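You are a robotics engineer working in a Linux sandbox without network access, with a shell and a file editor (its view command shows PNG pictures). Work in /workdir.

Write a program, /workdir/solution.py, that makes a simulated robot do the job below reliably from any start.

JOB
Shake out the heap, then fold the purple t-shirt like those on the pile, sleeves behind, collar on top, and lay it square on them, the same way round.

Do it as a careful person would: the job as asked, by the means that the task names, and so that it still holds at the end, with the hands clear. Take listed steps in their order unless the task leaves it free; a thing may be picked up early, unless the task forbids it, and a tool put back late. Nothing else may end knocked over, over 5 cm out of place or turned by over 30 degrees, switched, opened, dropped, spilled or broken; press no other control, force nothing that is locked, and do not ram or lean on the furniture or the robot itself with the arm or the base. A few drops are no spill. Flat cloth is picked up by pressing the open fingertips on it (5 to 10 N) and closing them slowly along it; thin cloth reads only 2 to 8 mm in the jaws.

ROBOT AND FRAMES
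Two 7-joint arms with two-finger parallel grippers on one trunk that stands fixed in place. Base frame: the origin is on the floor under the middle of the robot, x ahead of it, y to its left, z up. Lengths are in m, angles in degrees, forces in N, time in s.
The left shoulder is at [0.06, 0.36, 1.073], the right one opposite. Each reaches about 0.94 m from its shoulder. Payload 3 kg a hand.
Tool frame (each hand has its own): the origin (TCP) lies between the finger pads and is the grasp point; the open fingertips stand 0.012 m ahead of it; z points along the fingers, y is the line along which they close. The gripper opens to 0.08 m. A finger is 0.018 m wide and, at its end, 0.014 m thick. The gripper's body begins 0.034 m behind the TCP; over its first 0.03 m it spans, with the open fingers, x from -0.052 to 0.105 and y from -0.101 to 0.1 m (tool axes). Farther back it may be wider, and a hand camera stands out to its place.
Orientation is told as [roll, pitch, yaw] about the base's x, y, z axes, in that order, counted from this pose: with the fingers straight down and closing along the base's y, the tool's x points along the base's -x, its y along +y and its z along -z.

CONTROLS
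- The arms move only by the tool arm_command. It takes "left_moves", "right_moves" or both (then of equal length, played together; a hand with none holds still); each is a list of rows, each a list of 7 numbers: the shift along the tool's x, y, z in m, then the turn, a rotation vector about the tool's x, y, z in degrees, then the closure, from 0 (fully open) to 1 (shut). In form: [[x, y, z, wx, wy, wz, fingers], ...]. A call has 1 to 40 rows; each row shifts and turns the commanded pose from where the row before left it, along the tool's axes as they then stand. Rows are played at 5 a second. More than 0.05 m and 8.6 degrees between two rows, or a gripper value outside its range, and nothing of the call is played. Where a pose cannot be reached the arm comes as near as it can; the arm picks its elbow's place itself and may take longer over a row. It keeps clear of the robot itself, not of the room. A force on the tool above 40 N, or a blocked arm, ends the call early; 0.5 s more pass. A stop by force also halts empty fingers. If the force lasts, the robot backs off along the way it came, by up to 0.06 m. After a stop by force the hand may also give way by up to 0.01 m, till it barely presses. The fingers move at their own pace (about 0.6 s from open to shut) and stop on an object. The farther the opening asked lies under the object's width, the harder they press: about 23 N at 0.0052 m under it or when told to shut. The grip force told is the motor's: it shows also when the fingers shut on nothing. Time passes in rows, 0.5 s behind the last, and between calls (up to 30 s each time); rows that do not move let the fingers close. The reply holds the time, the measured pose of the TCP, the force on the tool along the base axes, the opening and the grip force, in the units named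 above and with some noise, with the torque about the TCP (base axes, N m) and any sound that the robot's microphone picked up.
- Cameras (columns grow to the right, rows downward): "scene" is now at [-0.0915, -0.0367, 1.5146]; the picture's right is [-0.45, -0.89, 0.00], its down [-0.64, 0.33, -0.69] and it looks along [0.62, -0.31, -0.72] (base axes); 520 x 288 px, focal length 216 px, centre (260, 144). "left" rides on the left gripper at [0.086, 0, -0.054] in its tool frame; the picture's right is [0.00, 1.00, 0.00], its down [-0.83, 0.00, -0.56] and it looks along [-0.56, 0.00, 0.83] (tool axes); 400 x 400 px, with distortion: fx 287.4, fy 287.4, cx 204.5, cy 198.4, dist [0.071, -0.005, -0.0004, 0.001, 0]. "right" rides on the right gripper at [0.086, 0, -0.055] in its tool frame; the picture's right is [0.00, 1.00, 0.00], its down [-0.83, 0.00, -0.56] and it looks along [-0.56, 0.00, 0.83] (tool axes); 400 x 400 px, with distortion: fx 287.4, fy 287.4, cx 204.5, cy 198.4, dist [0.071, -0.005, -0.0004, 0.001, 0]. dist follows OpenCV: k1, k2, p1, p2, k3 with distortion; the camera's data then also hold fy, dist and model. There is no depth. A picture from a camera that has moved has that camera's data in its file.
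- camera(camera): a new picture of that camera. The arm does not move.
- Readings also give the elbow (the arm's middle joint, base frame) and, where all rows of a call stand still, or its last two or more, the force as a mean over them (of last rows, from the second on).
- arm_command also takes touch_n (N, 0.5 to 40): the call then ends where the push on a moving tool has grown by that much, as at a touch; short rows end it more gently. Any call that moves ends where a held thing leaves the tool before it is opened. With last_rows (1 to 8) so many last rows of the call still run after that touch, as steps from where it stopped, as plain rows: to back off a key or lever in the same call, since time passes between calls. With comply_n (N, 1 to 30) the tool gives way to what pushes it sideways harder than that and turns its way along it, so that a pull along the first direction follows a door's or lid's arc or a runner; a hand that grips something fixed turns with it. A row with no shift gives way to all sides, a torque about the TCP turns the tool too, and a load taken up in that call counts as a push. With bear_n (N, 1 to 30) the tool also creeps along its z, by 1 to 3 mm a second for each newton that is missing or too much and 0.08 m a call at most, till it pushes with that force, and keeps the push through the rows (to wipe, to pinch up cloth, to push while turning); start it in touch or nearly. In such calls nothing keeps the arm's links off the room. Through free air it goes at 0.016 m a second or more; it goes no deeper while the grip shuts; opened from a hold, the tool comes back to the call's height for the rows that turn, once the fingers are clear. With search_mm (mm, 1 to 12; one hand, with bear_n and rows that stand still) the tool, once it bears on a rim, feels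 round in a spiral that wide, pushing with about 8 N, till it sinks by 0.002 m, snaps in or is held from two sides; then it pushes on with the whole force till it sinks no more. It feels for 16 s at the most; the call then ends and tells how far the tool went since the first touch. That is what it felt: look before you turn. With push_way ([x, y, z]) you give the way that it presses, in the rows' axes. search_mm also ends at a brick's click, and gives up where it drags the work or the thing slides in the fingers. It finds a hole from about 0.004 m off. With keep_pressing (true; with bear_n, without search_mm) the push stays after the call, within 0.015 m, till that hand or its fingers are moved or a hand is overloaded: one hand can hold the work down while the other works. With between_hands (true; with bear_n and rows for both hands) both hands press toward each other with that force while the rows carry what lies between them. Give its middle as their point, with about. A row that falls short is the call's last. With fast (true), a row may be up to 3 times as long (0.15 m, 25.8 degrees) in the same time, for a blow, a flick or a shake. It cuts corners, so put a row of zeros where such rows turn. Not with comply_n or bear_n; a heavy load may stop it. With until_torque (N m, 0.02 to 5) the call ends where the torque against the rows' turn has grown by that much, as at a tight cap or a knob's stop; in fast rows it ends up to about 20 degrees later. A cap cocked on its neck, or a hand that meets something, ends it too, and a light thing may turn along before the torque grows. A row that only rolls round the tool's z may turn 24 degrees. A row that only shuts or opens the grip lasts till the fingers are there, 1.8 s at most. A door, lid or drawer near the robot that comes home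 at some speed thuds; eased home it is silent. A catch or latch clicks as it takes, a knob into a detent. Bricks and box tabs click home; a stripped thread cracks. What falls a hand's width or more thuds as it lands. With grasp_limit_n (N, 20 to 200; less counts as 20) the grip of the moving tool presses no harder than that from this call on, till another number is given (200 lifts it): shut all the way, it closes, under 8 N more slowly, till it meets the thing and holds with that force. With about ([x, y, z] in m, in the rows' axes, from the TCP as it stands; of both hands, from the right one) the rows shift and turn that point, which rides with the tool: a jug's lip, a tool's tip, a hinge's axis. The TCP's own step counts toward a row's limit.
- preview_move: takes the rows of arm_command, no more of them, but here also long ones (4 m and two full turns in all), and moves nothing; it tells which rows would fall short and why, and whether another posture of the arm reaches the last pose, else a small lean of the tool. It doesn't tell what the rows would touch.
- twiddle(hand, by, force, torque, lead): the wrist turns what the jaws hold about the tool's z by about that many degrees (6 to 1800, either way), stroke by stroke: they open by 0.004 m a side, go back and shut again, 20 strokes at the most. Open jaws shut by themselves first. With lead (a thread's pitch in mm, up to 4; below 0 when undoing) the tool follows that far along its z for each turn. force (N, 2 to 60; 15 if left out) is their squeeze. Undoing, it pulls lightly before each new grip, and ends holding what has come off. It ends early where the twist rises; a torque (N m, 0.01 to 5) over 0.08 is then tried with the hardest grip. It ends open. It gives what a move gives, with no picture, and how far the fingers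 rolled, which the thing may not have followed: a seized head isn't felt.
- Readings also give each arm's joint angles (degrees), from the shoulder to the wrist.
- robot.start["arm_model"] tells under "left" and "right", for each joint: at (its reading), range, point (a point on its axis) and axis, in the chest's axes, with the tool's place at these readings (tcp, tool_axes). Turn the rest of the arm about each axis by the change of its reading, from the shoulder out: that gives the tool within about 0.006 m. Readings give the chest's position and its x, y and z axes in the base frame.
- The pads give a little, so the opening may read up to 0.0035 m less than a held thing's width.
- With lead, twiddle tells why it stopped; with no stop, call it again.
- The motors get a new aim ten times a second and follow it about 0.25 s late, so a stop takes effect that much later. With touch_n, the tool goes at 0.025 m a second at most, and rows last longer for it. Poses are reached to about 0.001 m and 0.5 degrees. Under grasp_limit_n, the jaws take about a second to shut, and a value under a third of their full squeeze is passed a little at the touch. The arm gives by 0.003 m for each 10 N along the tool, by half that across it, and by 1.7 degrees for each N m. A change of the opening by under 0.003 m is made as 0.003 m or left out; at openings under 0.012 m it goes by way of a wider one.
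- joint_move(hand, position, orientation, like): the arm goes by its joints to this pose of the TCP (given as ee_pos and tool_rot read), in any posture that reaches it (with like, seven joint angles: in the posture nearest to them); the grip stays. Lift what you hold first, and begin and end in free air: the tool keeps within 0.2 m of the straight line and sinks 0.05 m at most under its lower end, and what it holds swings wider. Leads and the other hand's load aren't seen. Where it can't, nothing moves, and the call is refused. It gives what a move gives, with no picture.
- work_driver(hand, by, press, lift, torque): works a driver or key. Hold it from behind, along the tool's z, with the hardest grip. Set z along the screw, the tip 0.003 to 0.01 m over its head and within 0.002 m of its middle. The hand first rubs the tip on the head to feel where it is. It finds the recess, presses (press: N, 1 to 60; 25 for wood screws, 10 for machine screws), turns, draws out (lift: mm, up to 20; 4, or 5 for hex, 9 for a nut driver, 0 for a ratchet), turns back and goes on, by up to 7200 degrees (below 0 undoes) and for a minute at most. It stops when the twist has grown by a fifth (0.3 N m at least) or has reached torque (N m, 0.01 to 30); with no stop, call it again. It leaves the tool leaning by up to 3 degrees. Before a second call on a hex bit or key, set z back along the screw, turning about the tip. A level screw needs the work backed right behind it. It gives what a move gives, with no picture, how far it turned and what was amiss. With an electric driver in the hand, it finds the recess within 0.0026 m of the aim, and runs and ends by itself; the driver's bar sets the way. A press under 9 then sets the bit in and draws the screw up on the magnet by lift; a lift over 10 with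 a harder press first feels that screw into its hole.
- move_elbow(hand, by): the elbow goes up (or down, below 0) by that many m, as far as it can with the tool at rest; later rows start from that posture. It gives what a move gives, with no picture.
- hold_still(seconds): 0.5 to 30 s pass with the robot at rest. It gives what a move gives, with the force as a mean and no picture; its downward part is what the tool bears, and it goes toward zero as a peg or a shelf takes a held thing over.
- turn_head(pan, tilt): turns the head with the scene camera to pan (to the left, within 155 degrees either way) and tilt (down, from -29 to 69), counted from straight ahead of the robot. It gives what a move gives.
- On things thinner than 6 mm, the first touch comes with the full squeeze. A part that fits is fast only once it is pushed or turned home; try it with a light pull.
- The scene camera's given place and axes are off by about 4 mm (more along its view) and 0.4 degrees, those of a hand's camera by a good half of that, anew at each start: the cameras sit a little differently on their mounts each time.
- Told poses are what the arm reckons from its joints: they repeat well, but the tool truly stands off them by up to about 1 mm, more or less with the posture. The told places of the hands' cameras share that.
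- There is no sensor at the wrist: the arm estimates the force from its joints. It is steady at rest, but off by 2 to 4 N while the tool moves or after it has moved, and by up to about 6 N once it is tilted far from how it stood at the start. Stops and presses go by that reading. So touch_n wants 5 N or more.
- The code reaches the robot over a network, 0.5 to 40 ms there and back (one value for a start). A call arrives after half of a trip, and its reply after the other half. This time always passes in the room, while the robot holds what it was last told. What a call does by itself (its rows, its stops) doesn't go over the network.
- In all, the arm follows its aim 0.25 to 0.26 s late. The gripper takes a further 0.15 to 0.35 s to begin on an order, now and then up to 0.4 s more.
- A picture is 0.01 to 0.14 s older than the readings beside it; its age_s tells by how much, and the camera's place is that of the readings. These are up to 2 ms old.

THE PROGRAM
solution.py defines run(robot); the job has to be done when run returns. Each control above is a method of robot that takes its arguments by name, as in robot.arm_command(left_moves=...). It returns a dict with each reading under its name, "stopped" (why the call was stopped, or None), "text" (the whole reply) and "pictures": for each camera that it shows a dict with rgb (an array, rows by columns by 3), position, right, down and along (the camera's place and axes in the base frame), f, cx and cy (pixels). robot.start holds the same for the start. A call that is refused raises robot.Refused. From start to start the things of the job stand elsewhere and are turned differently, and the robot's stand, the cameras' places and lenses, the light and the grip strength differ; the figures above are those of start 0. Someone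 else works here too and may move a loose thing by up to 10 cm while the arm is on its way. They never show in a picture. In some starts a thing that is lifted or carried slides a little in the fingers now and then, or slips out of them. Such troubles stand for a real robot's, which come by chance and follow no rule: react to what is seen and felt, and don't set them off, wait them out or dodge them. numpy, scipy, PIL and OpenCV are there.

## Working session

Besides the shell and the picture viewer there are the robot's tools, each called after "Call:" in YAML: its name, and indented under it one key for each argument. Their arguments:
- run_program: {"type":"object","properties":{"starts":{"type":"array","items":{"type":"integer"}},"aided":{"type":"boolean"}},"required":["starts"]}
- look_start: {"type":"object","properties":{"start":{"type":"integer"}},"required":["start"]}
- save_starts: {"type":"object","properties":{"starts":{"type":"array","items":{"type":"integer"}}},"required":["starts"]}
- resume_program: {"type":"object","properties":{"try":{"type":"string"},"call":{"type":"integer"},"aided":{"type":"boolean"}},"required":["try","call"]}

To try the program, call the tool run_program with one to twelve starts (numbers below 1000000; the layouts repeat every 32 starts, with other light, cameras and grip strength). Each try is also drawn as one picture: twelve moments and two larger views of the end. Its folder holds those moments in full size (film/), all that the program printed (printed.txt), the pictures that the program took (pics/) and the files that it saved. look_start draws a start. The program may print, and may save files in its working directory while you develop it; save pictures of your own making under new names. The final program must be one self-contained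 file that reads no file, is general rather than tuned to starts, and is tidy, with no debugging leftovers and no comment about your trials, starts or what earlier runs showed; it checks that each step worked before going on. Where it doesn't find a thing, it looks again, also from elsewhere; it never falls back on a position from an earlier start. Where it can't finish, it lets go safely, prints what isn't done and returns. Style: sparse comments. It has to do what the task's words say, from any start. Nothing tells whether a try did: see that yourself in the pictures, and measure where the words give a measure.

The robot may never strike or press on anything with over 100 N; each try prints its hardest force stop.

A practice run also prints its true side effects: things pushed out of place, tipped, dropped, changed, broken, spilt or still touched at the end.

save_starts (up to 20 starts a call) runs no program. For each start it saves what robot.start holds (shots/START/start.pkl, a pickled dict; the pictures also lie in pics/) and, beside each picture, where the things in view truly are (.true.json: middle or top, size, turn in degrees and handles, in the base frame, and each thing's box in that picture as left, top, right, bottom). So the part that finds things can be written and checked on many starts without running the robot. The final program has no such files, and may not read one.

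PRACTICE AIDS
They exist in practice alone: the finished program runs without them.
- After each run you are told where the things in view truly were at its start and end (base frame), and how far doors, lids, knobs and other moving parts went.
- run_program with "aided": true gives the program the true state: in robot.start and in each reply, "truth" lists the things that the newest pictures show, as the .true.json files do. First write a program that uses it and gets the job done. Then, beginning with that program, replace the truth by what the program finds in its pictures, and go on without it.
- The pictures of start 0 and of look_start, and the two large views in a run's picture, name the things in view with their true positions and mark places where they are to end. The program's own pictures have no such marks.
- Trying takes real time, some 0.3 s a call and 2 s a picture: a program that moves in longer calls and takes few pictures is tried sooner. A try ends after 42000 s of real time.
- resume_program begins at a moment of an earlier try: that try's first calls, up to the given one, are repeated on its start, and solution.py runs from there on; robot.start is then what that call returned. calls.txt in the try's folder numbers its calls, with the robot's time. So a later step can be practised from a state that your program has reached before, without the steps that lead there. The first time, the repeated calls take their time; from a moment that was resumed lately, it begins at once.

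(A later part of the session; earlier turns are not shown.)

```bash
cd /workdir && sed -n 1,420p dev/job.py
```

```text
class Bench(Arms):
    """The arms at the table: looking at it, and taking hold of cloth."""

    def __init__(self, robot):
        super().__init__(robot)
        self.top = self.table = self.hem_line = self.pile = self.home = self.sheet = None
        self.fetched = self.topped = self.stacked = False
        self.ledge = dict.fromkeys((0, 90, 180, 270), 0.0)

    def spot(self, depth, across, height):
        return at(self.table.place([depth, across]), self.top + height)

    def lack(self, p, R):
        """How much room the hand's body lacks to the table, the pile and the bedpost beside the table's corner."""
        points = p + PALM @ R.T
        (depth, across), height = self.table.local(points).T, points[:, 2] - self.top
        post = np.linalg.norm([depth - 0.047, across + 0.06, np.maximum(height - 0.046, 0)], axis=0) - 0.032
        height -= self.over_pile(points, 0.02) * (0.034 + 0.015 * self.topped)
        return max(0.007 - post.min(), 0.012 - np.maximum(height, -depth).min(), 0)

    def over_pile(self, points, margin):
        return (abs(self.pile.local(points)) < PILE / 2 + margin).all(-1)

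    def pose(self, hand, p, heading, tilt=0.0):
        R = lean(hand, p, aim(heading, tilt))
        p = at(p, max(p[2], self.top + 0.018 + 0.036 * abs(R[2, 1])))
        while self.lack(p, R) > 0:
            p = p + UP * 0.003
        return p, R

    def rest(self, hand):
        return self.spot(0.02, 0.3 - 0.38 * SIDE[hand], 0.3), aim(-50 * SIDE[hand]), 0.0

    def pair(self, depth, across, height, span, tilt=25):
        return {h: self.pose(h, self.spot(depth, across - SIDE[h] * span / 2, height), self.table.heading - 60 * SIDE[h], tilt)
                for h in HANDS}

    def view(self, *hands, height=0.004):
        """The table as these hands' cameras show it, each place taken from the nearest that sees it."""
        sheets = [from_above(self.look(h), self.top + height) for h in hands]
        sheet = self.sheet = sheets[0]
        places = sheet.place(np.moveaxis(np.indices(sheet.seen.shape), 0, -1))
        far = [np.linalg.norm(places - self.pos(h), axis=-1) + 9 * ~s.seen for h, s in zip(hands, sheets)]
        sheet.rgb = np.choose(np.argmin(far, 0)[..., None], [s.rgb for s in sheets])
        sheet.seen = (np.min(far, 0) < 9) & (self.table.local(places)[..., 0] < 0.57)
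        snap(sheet)  #D
        return sheet

    def overview(self, left=0.14, right=0.58, height=0.004, swing=0):
        apart = {h: (self.pos(h) + [0, 0.09 * SIDE[h], 0.06],) for h in HANDS if self.span() < 0.33}
        self.path(apart, {h: (self.spot(0.1, across, 0.45), aim(self.table.heading, -8), 0.0) for h, across in zip(HANDS, (left, right))})
        self.unwind("left")
        self.unwind("right", swing)
        return self.view(*HANDS, height=height)

    def search(self, hand, find, poses, name):
        for pose in poses:
            if np.linalg.norm(self.pos(hand) - pose[0]) > 0.01:
                self.move(**{hand: (*pose, 0.0)})
                self.unwind(hand)
            pic = self.look(hand)
            found = find(pic)
            if found:
                return found, pic
        raise Trouble(f"the {name} is not in view")

    def survey(self):
        """Finds the table's corner, its height by touch, and the pile."""
        lefts = [([x, y, 1.2], aim(0, -15)) for x, y in ((0.45, 0.04), (0.5, 0.14), (0.42, -0.04))]
        rights = [([x, y, z], aim(0, -15)) for x, y, z in ((0.58, -0.64, 1.2), (0.62, -0.8, 1.3), (0.62, -0.5, 1.3))]
        self.move(left=lefts[0], right=rights[0])
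        self.table, pic = self.search("left", lambda pic: find_table(pic, 0.745), lefts, "table")
        self.move(left=(at(self.table.place([0.08, 0.1]), 0.79), aim(0)))
        self.path(dict(left=(self.pos("left") - UP * 0.06,), speed=0.012, ease=0), touch_n=5)
        self.top = self.pos("left")[2] - TIP - 0.0007 + 0.0003 * self.force("left")[2]
        self.move(left=(self.pos("left") + UP * 0.12,))
        self.table = find_table(pic, self.top) or self.table
        self.hem_line = max(0.035, self.table.local([0.7, 0.12])[1])
        self.pile = self.home = self.search("right", lambda pic: find_pile(pic, self.top + 0.036, 0), rights, "pile")[0]
        self.note(self.robot.turn_head(pan=-12, tilt=28))
        dbg("survey", self.top, self.table, self.home)  #D

    def stance(self, hand, p, heading, freedom=30, tilt=0):
        """The rotation for a pinch at p: closing across heading as nearly as reach allows, both fingertips level."""
        def cost(option):
            flip, turn, slant = option
            R = aim(heading + flip + turn, slant)
            return (2000 * (max(stretch(hand, p, R) - REACH, 0) + self.lack(p, R)) + abs(turn) / 3 + abs(slant - tilt) / 4
                    + flip / 12 + 3 * max(abs(wrist_turn(hand, p, heading + flip + turn)) - 138, 0))

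        flip, turn, slant = min(((f, t, s) for f in (0, 180) for t in range(-freedom, freedom + 1, 15)
                                 for s in range(-36, 19, 6)), key=cost)
        return aim(heading + flip + turn, slant)

    def pinch(self, goals, opening=0.055, thickness=0.004):
        """Presses the open fingertips down and closes them along the cloth; goals gives each hand its stance."""
        closure = 1 - opening / 0.08
        turned = {h: self.stance(h, at(point, self.top + TIP + max(thickness - 0.01, 0)), *rest) for h, (point, *rest) in goals.items()}
        low = {h: at(goals[h][0], self.top + thickness + 0.009 * abs(R[2, 0])) - TIP * R[:, 2] for h, R in turned.items()}
        span = np.linalg.norm(low["left"] - low["right"]) if len(low) == 2 else 1
        mark([g[0] for g in goals.values()])  #D
        if span < 0.215:
            raise Trouble("the cloth is too narrow for both hands")
        self.path({h: (low[h] + [0, 0.09 * SIDE[h], 0.16], R, closure) for h, R in turned.items() if span < 0.33},
                  {h: (low[h] + UP * 0.066, R, closure) for h, R in turned.items()} | {"speed": 0.2 if span < 0.33 else 0.4},
                  {h: (low[h] + UP * 0.002,) for h in goals} | {"speed": 0.12})
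        self.gather(goals, closure, thickness, 6)
        empty = [h for h in goals if not self.holds(h)]
        if empty:
            dbg("TROUBLE second pinch", empty)  #D
            middle = self.sheet.points(cloth(self.sheet)).mean(0)
            again = {h: low[h] + 0.012 * unit(at(middle - low[h], 0)) for h in empty}
            self.path({h: (low[h] + UP * 0.015,) for h in empty}, {h: (again[h] + UP * 0.02, None, closure) for h in empty},
                      {"rows": 3}, {h: (again[h],) for h in empty} | {"speed": 0.05})
            self.gather(empty, closure, thickness + 0.012, 9)
        self.check(*goals)

    def gather(self, hands, closure, thickness, force):
        try:
            self.grip(hands, [*[closure] * round(1 + 250 * thickness), *np.arange(closure, 0.85, 0.09), 1, 1, 1], bear_n=force)
        except Trouble:
            self.path({h: (self.pos(h) + UP * 0.003,) for h in hands})
        if min(self.state[h + "_grip_force"] for h in hands) < 5:
            self.path({h: (self.pos(h) + UP * 0.008,) for h in hands} | {"rows": 4, "ease": 0})

    def holds(self, hand):
        return 0.001 <= self.width(hand) < 0.03 and self.closure[hand] == 1

    def check(self, *hands):
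        for hand in hands:
            if not self.holds(hand):
                raise Trouble(f"the {hand} hand holds nothing")

    def release(self, *hands, rise=0.08):
        self.path({h: (self.pos(h) + UP * 0.002, None, 0.5) for h in hands},
                  {h: (self.pos(h) + UP * 0.01,) for h in hands} | {"rows": 3, "ease": 0},
                  {h: (self.pos(h) + UP * (rise if self.pos(h)[2] < self.top + 0.3 else 0.01),) for h in hands} | {"speed": 0.2})

    def hoist(self, hand, depth, across):
        """The legs that lift the shirt clear of the table with one hand."""
        top = self.spot(depth, across, 0.85)
        return [{h: (at(self.pos(h), max(self.pos(h)[2], self.top + 0.13)),) for h in HANDS} | {"ease": 0.2},
                {hand: self.pose(hand, top, azimuth(hand, top), 40), OTHER[hand]: self.rest(OTHER[hand])}]

    def set_down(self, hand):
        low = self.spot(0.22, 0.3, 0.13)
        self.path(*self.hoist(hand, 0.17, 0.24), {hand: self.pose(hand, low, azimuth(hand, low), 10), "speed": 0.25})
        self.release(hand)


class PileWork(Bench):
    """The pile lies out of the left hand's reach, so it is slid to where it is needed and back."""

    def above(self, place):
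        """Poses from which the right hand's camera looks down on a place, the nearest first."""
        heading, distance = azimuth("right", place), np.linalg.norm(place - SHOULDER["right"][:2])
        for height in (0.38, 0.5, 0.62):
            back = max(0.15 * height, distance - 0.85 + 0.45 * height)
            yield at(place - back * way(heading), self.top + height), aim(heading, bearing([height, back + 0.07]) - 34)

    def see_pile(self, near):
        level = self.top + 0.036 + 0.012 * self.topped
        dbg("expect", near)  #D
        self.pile = self.search("right", lambda pic: find_pile(pic, level, near.heading, self.topped), self.above(near.origin), "pile")[0]

    def push(self, side, length, bend):
        """Pushes the pile along an arc with the open fingers and sees where it went."""
        course = [pushed(self.pile.origin, self.pile.heading, side, run, bend)
                  for run in np.linspace(0, length, int(length * (1 + abs(bend) / 500) / 0.022) + 2)]
        flip = any(abs(wrist_turn("right", push_point(*pose, side, bend, 0), pose[1] + side)) > 148 for pose in course)
        tilt, low = 7 if self.topped or flip or side == 0 else 0, 0.0045

        def leg(pose, gap, height, **pace):
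            tips = at(push_point(*pose, side, bend, gap + self.ledge[side]), self.top + height)
            R = lean("right", tips + UP * TIP, aim(pose[1] + side + 180 * flip, -tilt if flip else tilt), REACH + 0.008)
            return {"right": (tips - TIP * R[:, 2] + UP * 0.054 * abs(R[2, 1]), R, 0.0)} | pace

        # The pads rise as they push, so that their friction does not jam the pile on the table.
        legs = [leg(course[0], 0.035, 0.11), leg(course[0], 0.035, 0.048, speed=0.15), leg(course[0], 0.035, low, speed=0.045, ease=0)]
        for i in range(0, len(course) - 1, 6):
            stroke = course[i:i + 7]
            legs += [leg(pose, 0, low + 0.0012 * j, speed=0.14 if j else 0.07, ease=0) for j, pose in enumerate(stroke)]
            legs += [leg(stroke[-1], 0.015, low + 0.0012 * len(stroke)), leg(stroke[-1], 0.015, low, rows=2)]
        try:
            self.path(*legs[:-1], leg(course[-1], 0.03, 0.02), leg(course[-1], 0.035, 0.13))
        except Trouble:
            back = self.pos("right") - at(0.015 * way(course[len(course) // 2][1] + side), 0)
            self.path({"right": (back,)}, {"right": (back + UP * 0.12,)})
            return self.see_pile(Frame(*course[len(course) // 2]))
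        middle, heading = course[-1]
        self.see_pile(Frame(middle, heading))
        if abs(self.pile.heading - heading) < 4:
            self.ledge[side] += np.clip((self.pile.origin - middle) @ way(heading + side), -0.008, 0.03)

    def drag(self, goal):
        """Draws the pile's middle toward goal with the fingertips pressed on its top."""
        step = at(goal - self.pile.origin, 0)
        p = at(self.pile.origin + 0.05 * way(self.table.heading + 90), self.top + 0.04 + TIP)
        R = self.stance("right", p, azimuth("right", p))
        self.path({"right": (p + UP * 0.06, R, 0.0)}, {"right": (p + UP * 0.01,), "speed": 0.1})
        self.path({"right": (p - UP * 0.01,), "speed": 0.012, "ease": 0}, touch_n=5)
        with contextlib.suppress(Trouble):
            self.path({"rows": 3}, {"right": (self.pos("right") + step,), "speed": 0.06}, bear_n=14)
        self.move(right=(self.pos("right") + UP * 0.06,))
        self.see_pile(Frame(goal, self.pile.heading))

    def slide_pile(self, goal, near, fence=0.0):
        """Pushes the pile to goal; a long last push ends short, to be finished after a look."""
        for _ in range(9):
            miss = pile_miss(self.pile.origin, self.pile.heading, goal)
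            plan = plan_pushes(self.pile, goal, self.table, fence) if miss > near else []
            dbg("plan", miss, plan)  #D
            if not plan:
                break
            side, length, bend = plan[0]
            self.push(side, length - 0.03 * (len(plan) == 1 and length > 0.08), bend)
        return pile_miss(self.pile.origin, self.pile.heading, goal)

    def park_pile(self):
        """Makes room for the length of the shirt."""
        for _ in range(3):
            corners = self.pile.place(PILE / 2 * [[1, -1], [-1, -1]])
            lack = self.hem_line + 0.755 - self.table.local(corners)[:, 1].min()
            if lack < 0.02:
                return
            turn = np.clip(min(self.table.heading, 0) - self.pile.heading, -100 * lack, 100 * lack)
            length = lack - 0.002 * abs(turn)
            self.push(270, length, turn / length)

    def fetch_pile(self, goal, fence):
        """Draws the pile near, turns it by pushing its near end, and pushes it the rest of the way."""
        left = self.pile
        self.see_pile(left)
        if np.linalg.norm(self.pile.origin - left.origin) > 0.035:
            self.home = Frame(self.home.origin + self.pile.origin - left.origin, self.home.heading)
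        self.fetched = True
        for _ in range(9):
            turn = goal.heading - self.pile.heading
            staging = self.table.place([0.125, self.table.local(goal.origin)[1] + 0.05 + 0.003 * max(turn, 0)])
            if np.linalg.norm(self.pile.origin - staging) > 0.07:
                self.drag(staging)
            elif turn > 12:
                self.push(0, turn / BEND[1], BEND[1])
            elif self.slide_pile(goal, 0.007, fence) < 0.015:
                return
            else:
                self.drag(staging)
        raise Trouble("the pile would not come within reach of both hands")

    def return_pile(self):
        """Pushes the pile home; from beyond its place it has to be drawn."""
        self.see_pile(self.pile)
        if self.home.local(self.pile.origin).max() > 0.03 and not self.topped:
            self.drag(self.home.place([-0.01, -0.01]))
        if self.slide_pile(self.home, 0.014) > 0.035:
            raise Trouble("the pile is not back in its place")
        self.fetched = False


class Opening(PileWork):
    """From the heap to a hold by one hem corner and the shoulder above it."""

    def pick_up(self, hand):
        """Takes the heap by its top, or a shirt that lies flatter by a corner."""
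        sheet = self.overview()
        mask = ndimage.binary_fill_holes(cloth(sheet))
        middle = sheet.place(np.unravel_index(np.argmax(ndimage.distance_transform_edt(mask)), mask.shape))[:2]
        aside = {OTHER[hand]: self.rest(OTHER[hand])}
        if mask.sum() * CELL ** 2 < 0.08 and not self.over_pile(middle, 0.07):
            self.path(aside | {hand: self.pose(hand, at(middle, self.top + 0.16), 0) + (0.0,)},
                      {hand: self.pose(hand, at(middle, self.top + 0.042), 0), "speed": 0.2})
            self.grip([hand], [0.4, 1, 1, 1, 1, 1])
            if self.holds(hand):
                return
            sheet = self.overview()

        def merit(p, inward, sharp):
            depth, across = self.table.local(p).T
            handy = (np.linalg.norm(p - SHOULDER[hand][:2], axis=1) < 0.78) & (depth > 0.02) & (across > 0.1)
            return np.linalg.norm(p - middle, axis=1) + 0.04 * sharp + 2 * handy - self.over_pile(p, 0.06)

        tip, inward = best_corner(sheet, merit)
        raised = self.over_pile(tip, 0.06)
        self.path(aside)
        self.pinch({hand: (tip + (0.07 if raised else 0.03) * inward, bearing(inward))}, 0.07, 0.06 if raised else 0.008)

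    def shake(self):
        """Lifts the shirt in the right hand, shakes it and tells how far it hangs down."""
        legs = self.hoist("right", 0.15, 0.27)
        top = legs[-1]["right"][0]
        self.path(*legs, *[dict(right=(top - UP * dip,), speed=0.6, ease=0) for dip in (0.11, 0, 0.11, 0)], dict(rows=2))
        self.check("right")
        sheet = upright(self.look("scene"), top + [0, 0.1, 0], top - [0, 0.1, 0])
        length = min(top[2] - sheet.points(cloth(sheet))[:, 2].min(), 0.83)
        dbg("length", length)  #D
        return length

    def take_tail(self, hand, length):
        """Trails the lowest end of the hanging shirt on the table and pinches that."""
        toward = self.table.heading - 90
        start = self.table.place([0.15, 0.11 if hand == "left" else 0.16])
        end = start + min(length, 0.4) * way(toward)
        watch = {hand: (at(start + 0.05 * way(toward), self.top + 0.27), aim(toward if hand == "left" else 0, -8), 0.0)}
        trail = dict(right=self.pose("right", at(end, self.top + max(length - 0.19, 0.15)), azimuth("right", end), 20), speed=0.25)
        self.path(dict(right=self.pose("right", at(start, self.top + length + 0.05), azimuth("right", start), 30), speed=0.3),
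                  watch | trail)
        if hand == "right":
            self.path(dict(right=(at(end, self.top + 0.2), aim(0))), dict(right=(at(end, self.top + 0.21), None, 0.0), rows=4), watch)
        self.unwind(hand, slack=60)
        tip, inward = best_corner(self.view(hand), lambda p, inward, sharp: 0.04 * sharp - p @ way(toward))
        self.pinch({hand: (tip + 0.02 * inward, toward + np.clip(wrap(bearing(inward) - toward), -45, 45), 45)})

    def spread(self, span, widest):
        """Holds the shirt up, shakes it and draws it taut."""
        low = min(self.pos(h)[2] for h in HANDS)
        jolts = [self.pair(0.1, 0.32, height, span) | {"speed": 0.6, "ease": 0} for height in (0.64, 0.74)]
        self.path({h: (self.pos(h) + UP * 0.12,) for h in HANDS if self.pos(h)[2] < low + 0.05} | {"speed": 0.22, "ease": 0.4},
                  self.pair(0.1, 0.32, 0.74, span), *jolts, {"rows": 2})
        self.raise_elbows()
        while True:
            self.check(*HANDS)
            mask = cloth(upright(self.look("scene"), self.pos("left"), self.pos("right")))
            sag = np.argmax(mask[:, 265:285].any(1)) * CELL
            pull = (self.force("left") - self.force("right"))[:2] @ self.table.axes[1] / 2
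            dbg("spread", span, sag, pull)  #D
            if sag < 0.014 or pull > 3.0 or span > widest - 0.005:
                return Hang(mask, span)
            span = min(span + np.clip(0.7 * sag, 0.015, 0.04), widest)
            self.path(self.pair(0.1, 0.32, 0.74, span) | {"speed": 0.15, "rows": 3})

    def watch(self, hand, goal, alone=False):
        """Lets go with this hand, or with both if it is to work alone, and looks at a place with its camera."""
        self.release(*(HANDS if alone else [hand]), rise=0.04)
        heading = np.clip(azimuth(hand, goal), -35, 35)
        aside = {OTHER[hand]: self.rest(OTHER[hand])} if alone else {}
        self.path(aside | {hand: self.pose(hand, at(goal - 0.05 * way(heading), self.top + 0.3), heading, -12) + (0.0,)})
        self.unwind(hand, slack=60)
        return self.view(hand)

    def take_corner(self, hang, hand, sideways, alone=False):
        """Trails the shirt onto the table and moves one hand over to a corner that hangs free."""
        span, (along, depth) = hang.span, hang.corner(sideways)
        expected = unit([1, -sideways]) @ self.table.axes
        across = np.clip(0.3 - 0.08 * SIDE[hand] - along, max(span / 2 - 0.08, 0.2), span / 2 + 0.1)
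        self.path(self.pair(-0.03, max(across, 0.28), hang.corner()[1] + 0.1, span),
                  self.pair(-0.03, max(across, 0.28), max(depth - 0.03, 0.17), span) | {"speed": 0.25},
                  self.pair(0.33, across, max(depth - 0.2, 0.15), span, 10) | {"speed": 0.25})
        goal = self.table.place([max(0.06, 0.43 - depth), across + along])
        tip, inward = best_corner(self.watch(hand, goal, alone), lambda p, inward, sharp:
                                  0.1 * sharp + 0.06 * inward @ expected - np.linalg.norm(p - goal, axis=1) / 2 - 0.4 * p[:, 0])
        point = tip + 0.02 * inward
        point += self.table.axes[0] * max(0.015 - self.table.local(point)[0], 0)
        self.pinch({hand: (point, np.clip(bearing(inward), -45, 45), 45)})
        if alone:
            return self.hang_by_tails()
        span = np.hypot(depth, along - SIDE[hand] * span / 2) - 0.025
        return self.spread(span - 0.01, min(span + 0.08, 0.8))

    def take_shoulder(self, hang):
        """Lays the shirt toward the robot, so that its far layer is on top, and takes the shoulder of that layer."""
        span, depth, across = hang.span, hang.corner()[1], hang.span / 2 - 0.04
        self.path(self.pair(0.33, across, depth + 0.05, span) | {"speed": 0.3},
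                  self.pair(0.0, across, 0.17, span, 0) | {"speed": 0.22})
        sheet = self.watch("right", self.table.place([0.28, 0.42]))
        cuff = best_corner(sheet, lambda p, inward, sharp: self.table.local(p) @ [1, 0.15] + 0.02 * sharp)
        shoulder = best_corner(sheet, lambda p, inward, sharp:
                               0.1 * self.table.local(p)[:, 1] - abs(np.linalg.norm(p - cuff[0], axis=1) - 0.22))
        found = np.linalg.norm(shoulder[0] - cuff[0]) > 0.17 and shoulder[0][1] < cuff[0][1]
        tip, inward = shoulder if found else cuff
        self.pinch({"right": (tip + 0.02 * inward, 115, 15)}, opening=0.05)
        return self.spread(0.58, 0.67) if found else self.spread(0.5, 0.8)

    def hang_by_tails(self):
        """Shakes the shirt and takes its lowest end until it hangs at full length; the left hand takes the last one."""
        length = self.shake()
        for _ in range(3):
            if length > 0.62:
                break
            self.take_tail("right", length)
            length = self.shake()
        self.take_tail("left", length)
        return self.spread(min(self.span() + 0.04, 0.75), 0.8)

    def open_out(self):
        if not self.holds("right"):
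            self.park_pile()
            self.pick_up("right")
        hang, expected, seen = self.hang_by_tails(), None, []
        while (hold := hang.hold(expected)) != READY:
            dbg("hold", hold)  #D
            if self.state["time"] > PATIENCE:
                raise Trouble("the shirt did not open out")
            seen, expected = [*seen, hold], None
            if hold not in (DIAGONAL, *NEXT_CORNER) or seen.count(hold) > 2:
                hang, seen = self.take_corner(hang, "right", FREE_CUFF.get(hold, 0.0), alone=True), []
            elif hold == DIAGONAL:
                hang = self.take_shoulder(hang)
            else:
                hand, sideways, expected = NEXT_CORNER[hold]
                hang = self.take_corner(hang, hand, sideways)
        dbg("hold", hold)  #D


class Flattening(Opening):
    """From the hold by hem and shoulder to a strip as wide as the pile."""

    def lay_out(self, hem):
        """Draws the shirt over the table's front edge until it lies flat; the left hand holds it hem from its middle."""
        depth = next(d for d in np.arange(0.37, 0.2, -0.005)
                     if np.linalg.norm(self.table.place([d, self.hem_line]) - SHOULDER["left"][:2]) < 0.845)
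        shirt = Frame(self.table.place([depth - FOLD, self.hem_line + 0.005]), self.table.heading + 5)
        held = {"left": (hem, 0.015), "right": (FOLD, 0.01 + np.sqrt(self.span() ** 2 - (hem - FOLD) ** 2))}

        def leg(back, height, farthest, **pace):
            return {h: self.pose(h, at(shirt.place([min(u - back, farthest), v]), self.top + height), shirt.heading - 75 * SIDE[h])
                    for h, (u, v) in held.items()} | pace

        self.path(leg(0, 0.58, -0.28, speed=0.3), leg(0, 0.24, -0.28, speed=0.3),
```

```bash
cd /workdir && sed -n 420,680p dev/job.py
```

```text
        self.path(leg(0, 0.58, -0.28, speed=0.3), leg(0, 0.24, -0.28, speed=0.3),
                  leg(0.07, 0.14, FOLD + 0.015, speed=0.2, ease=0.3), leg(0, 0.025, FOLD, speed=0.15))
        self.check(*HANDS)
        self.release(*HANDS)
        return Frame(shirt.place([0.02, 0]), shirt.heading)

    def inspect(self, guess):
        """Looks at the laid shirt: its frame, its inner points in that, whether the print shows, and how far it is off flat."""
        sheet = self.overview()
        shirt, misses = fit_pattern(sheet, ndimage.binary_fill_holes(cloth(sheet)), guess, RIM[(RIM[:, 0] < 0.1) & (RIM[:, 0] > -0.28)])
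        inner = shirt.local(inside(sheet, INSET))
        printed = (abs(shirt.local(sheet.points(sheet.seen & ~purple(sheet.rgb))) - [-0.02, 0.43]) < [0.1, 0.11]).all(1).sum()
        dbg("flat", guess, shirt, np.percentile(abs(misses), [50, 90, 100]), far_edge(inner), printed)  #D
        mark(shirt.place(RIM), 1)  #D
        return shirt, inner, printed > 60, np.percentile(abs(misses), 85)

    def turn_over(self, shirt, inner):
        """Lifts the shirt by the near fold line and lays it on its other face, which folds that side in."""
        line = inner[abs(inner @ [1, 0.02] + 0.113) < 0.002]
        if len(line) == 0 or np.ptp(line[:, 1]) < 0.5:
            raise Trouble("the shirt lies crumpled")
        hem, shoulder = line[np.argmin(line[:, 1])], line[np.argmax(line[:, 1])]
        self.pinch({"left": (shirt.place(hem + [0, 0.003]), shirt.heading - 90, 0),
                    "right": (shirt.place(shoulder - [0, 0.004]), shirt.heading + 90, 0, -6)}, opening=0.045)
        if self.width("left") < 0.0026:
            # With only one layer held, the hem would fall open.
            self.release("left", rise=0.03)
            self.pinch({"left": (shirt.place(hem + [0, 0.018]), shirt.heading - 90, 0)})
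        self.spread(self.span() - 0.005, 0.66)
        return self.lay_out(0.115)

    def fold_side(self, shirt, inner):
        """Draws the shirt nearer by its near side and folds that in, with its sleeve."""
        # The strip narrows toward the hem, so that the hem stays hidden under the chest.
        slope, offset = np.polyfit(STATIONS, far_edge(inner) - 0.236 - 0.05 * STATIONS, 1)
        crease = Frame(shirt.place([offset, 0]), shirt.heading + bearing([1, slope]))
        inner = inner[(self.table.local(shirt.place(inner)) > [0.03, 0.02]).all(1) & (inner[:, 0] > -0.31)]
        corners = {h: shirt.place(inner[np.argmin((inner - corner) @ unit(inward) + 0.3 * np.linalg.norm(inner - corner, axis=1))])
                   for h, corner, inward in (("left", HEM * [-1, 1], [1, 1]), ("right", CUFF * [-1, 1], [1, -0.2]))}
        held = {h: crease.local(corners[h]) for h in HANDS}
        dbg("side", held, crease)  #D
        tilts = {"left": -24, "right": 0}
        self.pinch({h: (corners[h], crease.heading - 80 * SIDE[h], 0, tilts[h]) for h in HANDS}, opening=0.04)
        crease = Frame(self.table.place([0.04, self.hem_line + 0.04]), self.table.heading - 2)

        def leg(outward, upward, height, short=0.0, **pace):
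            roll = Rot.from_rotvec([0, 15, 0], degrees=True).as_matrix()
            return {h: (at(crease.place([outward * u - short, v]), self.top + height + upward * abs(u)),
                        roll @ aim(crease.heading - 80 * SIDE[h], tilts[h])) for h, (u, v) in held.items()} | pace

        self.path({h: (self.pos(h) + UP * 0.02,) for h in HANDS} | {"speed": 0.1}, leg(1, 0, 0.035, -0.01, speed=0.12),
                  leg(0.6, 0.6, 0.02, speed=0.2, ease=0.2), leg(0, 0.88, 0.005, 0.01, speed=0.2, ease=0),
                  leg(-0.6, 0.5, 0.015, 0.025, speed=0.15, ease=0), leg(-1, 0, 0.03, 0.03, speed=0.12, ease=0.3))
        self.check(*HANDS)
        self.release(*HANDS)

    def make_strip(self):
        """Ends with the shirt face down, both sides and sleeves folded onto its back."""
        self.open_out()
        shirt, inner, printed, error = self.inspect(self.lay_out(HEM[0] - 0.015))
        for _ in range(4):
            shirt, inner, printed, error = self.inspect(self.turn_over(shirt, inner))
            if not printed and error < 0.027 and abs(far_edge(inner) - 0.124 - 0.042 * STATIONS).max() < 0.022:
                return self.fold_side(shirt, inner)
            if error > 0.033:
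                break
        raise Trouble("the shirt would not lie flat")


class Job(Flattening):
    """From the strip to a packet that is rolled over onto the pile."""

    def measure(self, sheet, expected, tolerance):
        """Checks the size of the folded shirt and gives the frame on its middle line."""
        box, size = fit_box(sheet.outline(cloth(sheet)), self.table.heading)
        dbg("box", box, size)  #D
        if (abs(size - expected) > tolerance).any():
            raise Trouble("a fold came out the wrong size")
        points = box.local(inside(sheet, 0))
        left, right = (points[abs(points[:, 1] - v) < 0.012].mean(0) for v in (0.04 - size[1] / 2, size[1] / 2 - 0.065))
        return Frame(box.place((left + right) / 2), box.heading + bearing((right - left)[::-1]))

    def take_end(self, sheet, box, end, thickness, shift=0.0, opening=0.04, limit=1.0):
        """Pinches the near and the far corner of the left end (-1) or the right one (1); gives their frame and places in it."""
        inner = box.local(inside(sheet, 0.0135))
        corners = np.array([inner[np.argmax(inner @ [-SIDE[h], end] - (inner[:, 1] > limit))] for h in HANDS]) + shift
        corners[:, 0] += max(0.111 - np.ptp(corners[:, 0]) / 2, 0) * np.array([-1, 1])
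        self.pinch({h: (box.place(corner), box.heading + 6 - 64 * SIDE[h], 0, 15 - 3 * SIDE[h])
                    for h, corner in zip(HANDS, corners)}, opening, thickness)
        dbg("corners", box, corners)  #D
        middle = [0, corners[:, 1].mean()]
        return Frame(box.place(middle), box.heading), corners - middle

    def lift(self):
        return {h: (self.pos(h) + UP * 0.03,) for h in HANDS} | {"speed": 0.1, "ease": 0.2}

    def abreast(self, frame, held, along, height, tilt=26, roll=0, **pace):
        """Both hands across the strip, the left one at its near edge; roll turns the fingers of both to the right."""
        poses = {h: self.pose(h, at(frame.place(place + [0, along]), self.top + height), frame.heading + 5 - 65 * SIDE[h],
                              tilt + roll * SIDE[h]) for h, place in zip(HANDS, held)}
        return {h: (p - TIP * at(R[:, 2], 0), R) for h, (p, R) in poses.items()} | {"speed": 0.16, "ease": 0.2} | pace

    def glance(self, frame, back=0.1):
        """As the head's camera sees it: how far along frame the collar lies, and the two edges so far back from it."""
        sheet = from_above(self.look("scene"), self.top + 0.006)
        snap(sheet)  #D
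        across, along = frame.local(sheet.points(cloth(sheet))).T
        collar = along[abs(across) < 0.11].max(initial=-1)
        band = across[abs(along - collar + back) < 0.03]
        return collar, np.percentile(band, [2, 98]) if len(band) else np.zeros(2)

    def fold_across(self):
        """Draws the strip to the left by its hem and lays the hem on the shoulders."""
        sheet = self.overview(0.14, self.hem_line + 0.55, 0.008, 35)
        strip = self.measure(sheet, STRIP, 0.04)
        before = self.glance(strip, 0.2)[1]
        hem, held = self.take_end(sheet, strip, -1, 0.006, [[-0.003, 0.008], [0.005, 0.004]], 0.045)
        # The fingers have only the side flaps, so the hem is taut with the hands a little farther apart.
        apart = np.array([[-0.01, 0], [0.01, 0]])
        self.path(self.lift(), self.abreast(hem, held + apart, -0.015, 0.14), self.abreast(hem, held + apart, -0.1, 0.335, 32, ease=0.5))
        self.check(*HANDS)
        collar, edges = self.glance(hem)
        dbg("drawn", collar, before, edges)  #D
        collar, drift = np.clip(collar, 0.32, 0.44), 0.6 * np.mean(edges - before) * (np.ptp(edges - before) < 0.035)
        self.path(*[self.abreast(hem, held * [1, mirror] + wide * apart + [drift, 0], collar - back, height, 24)
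                    for back, height, mirror, wide in ((0.39, 0.275, 0, 1), (0.26, 0.18, -0.5, 1), (0.13, 0.095, -1, 1), (0.028, 0.04, -1, 0.4))])
        self.check(*HANDS)
        self.release(*HANDS)

    def double_back(self):
        """Begins to roll the packet over: draws it left by its fold and lays that on the collar."""
        sheet = self.overview(0.12, 0.5, 0.012, 35)
        fold, held = self.take_end(sheet, self.measure(sheet, [0.28, 0.33], 0.04), -1, 0.011)
        along = max(fold.local([self.table.place([0.16, -0.06]), [0.73, 0.19]])[:, 1])
        self.path(self.lift(), self.abreast(fold, held, -0.04, 0.11), self.abreast(fold, held, along, 0.195, 30, ease=0.5))
        self.check(*HANDS)
        self.glance(fold)  #D
        # The hands roll with the cloth and come down flatly, so that it lands without a pleat.
        self.path(*[self.abreast(fold, held * [1, mirror], along + run, height, 14, 16)
                    for run, height, mirror in ((0.06, 0.14, 0), (0.135, 0.09, -0.5), (0.187, 0.042, -1))])
        self.look("scene")  #D
        self.check(*HANDS)
        self.release(*HANDS)

    def see_doubled(self):
        """The doubled packet, the frame in the middle of its right edge, and where in that the print ends."""
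        sheet = self.overview(0.1, 0.48, 0.025, 35)
        foot = find_print(sheet, self.table.heading)
        middle = foot.local(self.measure(sheet, [0.28, 0.19], 0.05).origin)[0]
        along = foot.local(sheet.outline(cloth(sheet)))[:, 1].max()
        return sheet, Frame(foot.place([middle, along]), foot.heading), -along

    def stack(self):
        """Brings the pile's collar up to the packet's and rolls the packet onto it."""
        edge = self.see_doubled()[1]
        for skew in range(11):
            berth = Frame(edge.place([-0.004, 0.008]), edge.heading - skew)
            if np.linalg.norm(berth.place([-0.125, 0.355]) - SHOULDER["left"][:2]) < 0.865:
                break
        goal = Frame(berth.place([0, COLLAR]), berth.heading + 90)
        dbg("berth", edge, skew, goal)  #D
        self.move(left=self.rest("left"))
        self.fetch_pile(goal, self.table.local(edge.origin)[1] - 0.012)
        sheet, edge, foot = self.see_doubled()
        start, held = self.take_end(sheet, edge, 1, 0.018, [[0.004, 0], [-0.013, 0]], 0.047, foot + 0.028)
        # The hands end where the cloth between them belongs once the collar lies on the pile's.
        length = 0.322 + edge.local(start.origin)[1] - foot
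        berth = Frame(self.pile.place([COLLAR, 0.01]), self.pile.heading - 90)
        dbg("roll", foot, length, held)  #D
        self.topped = True

        def leg(share, along, height, tilt, **pace):
            frame = Frame(start.origin + share * (berth.origin - start.origin), start.heading + share * (berth.heading - start.heading))
            return self.abreast(frame, held, along, height, tilt, **pace)

        self.path(self.lift(), leg(0, 0.03, 0.11, 20), leg(0.6, 0.19, 0.145, 26), leg(1, 0.3, 0.115, 22), leg(1, length, 0.075, 18, ease=0.6))
        self.check(*HANDS)
        self.release(*HANDS)
        self.stacked = True

    def judge(self):
        """Checks the shirt's edges against those of the pile."""
        self.path({h: (self.pos(h) + [0, 0.09 * SIDE[h], 0.06],) for h in HANDS}, {"left": self.rest("left")},
                  {"right": (*next(self.above(self.pile.origin)), 0.0)})
        sheet = self.view("right", height=0.05)
        outline = Frame(self.pile.place([0.004, 0.004]), self.pile.heading - 90).local(sheet.outline(cloth(sheet)))
        beyond = np.c_[-outline, outline] - np.tile(PACKET / 2, 2)
        edges = np.array([np.percentile([-1, *beyond[beyond.argmax(1) == side, side]], 70) for side in range(4)])
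        jut = (beyond.max(0) - np.maximum(edges, 0)).max()
        edges[1] += COLLAR_TIPS
        skew = find_print(sheet, self.pile.heading).heading - self.pile.heading
        dbg("judge", edges, beyond.max(0), skew)  #D
        if max(*abs(edges), *abs(edges[:2] + edges[2:])) > 0.023 or jut > 0.015 or abs(skew) > 8:
            raise Trouble("the shirt does not lie neatly on the pile")

    def clear_table(self):
        """Leaves the shirt on the table or in the right hand alone, and a fetched pile back in its place."""
        self.stacked = False
        for hand in HANDS:
            if self.closure[hand] > 0.1 and not self.holds(hand):
                self.release(hand)
        if self.fetched:
            self.release("right")
            if not self.holds("left"):
                self.pick_up("left")
            self.path(*self.hoist("left", 0.15, -0.04))
            self.topped = False
            self.return_pile()
        if self.holds("left"):
            self.release("left") if self.holds("right") else self.set_down("left")

    def fold(self):
        self.clear_table()
        self.make_strip()
        self.fold_across()
        self.double_back()
        self.stack()
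        self.judge()

    def tidy(self):
        """Puts the pile back and ends with the hands empty and clear."""
        if not self.stacked:
            self.clear_table()
        if self.holds("right"):
            self.set_down("right")
        self.move(left=self.rest("left"))
        self.return_pile()
        self.move(right=(self.spot(0, 0.42, 0.35), aim(0), 0.0))

    def persist(self, step, tries, until=np.inf):
        """Begins a step anew after a trouble, and tells whether it was done."""
        for _ in range(tries):
            try:
                step()
                return True
            except (Trouble, self.robot.Refused) as trouble:
                print(f"{step.__name__}: {trouble}")
                dbg("TROUBLE", trouble)  #D
            if self.state["time"] > until:
                break
        return False


def run(robot):
    job = Job(robot)
    if not job.persist(job.survey, 2):
        print("Not done: the table or the pile was not found, so the shirt is not folded.")
        return
    if not job.persist(job.fold, 15, PATIENCE):
        print("Not done: the shirt does not lie neatly folded on the pile.")
    if not job.persist(job.tidy, 3):
        print("Not done: the pile is not back in its place.")
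        with contextlib.suppress(Trouble, robot.Refused):
            job.release(*HANDS)
```

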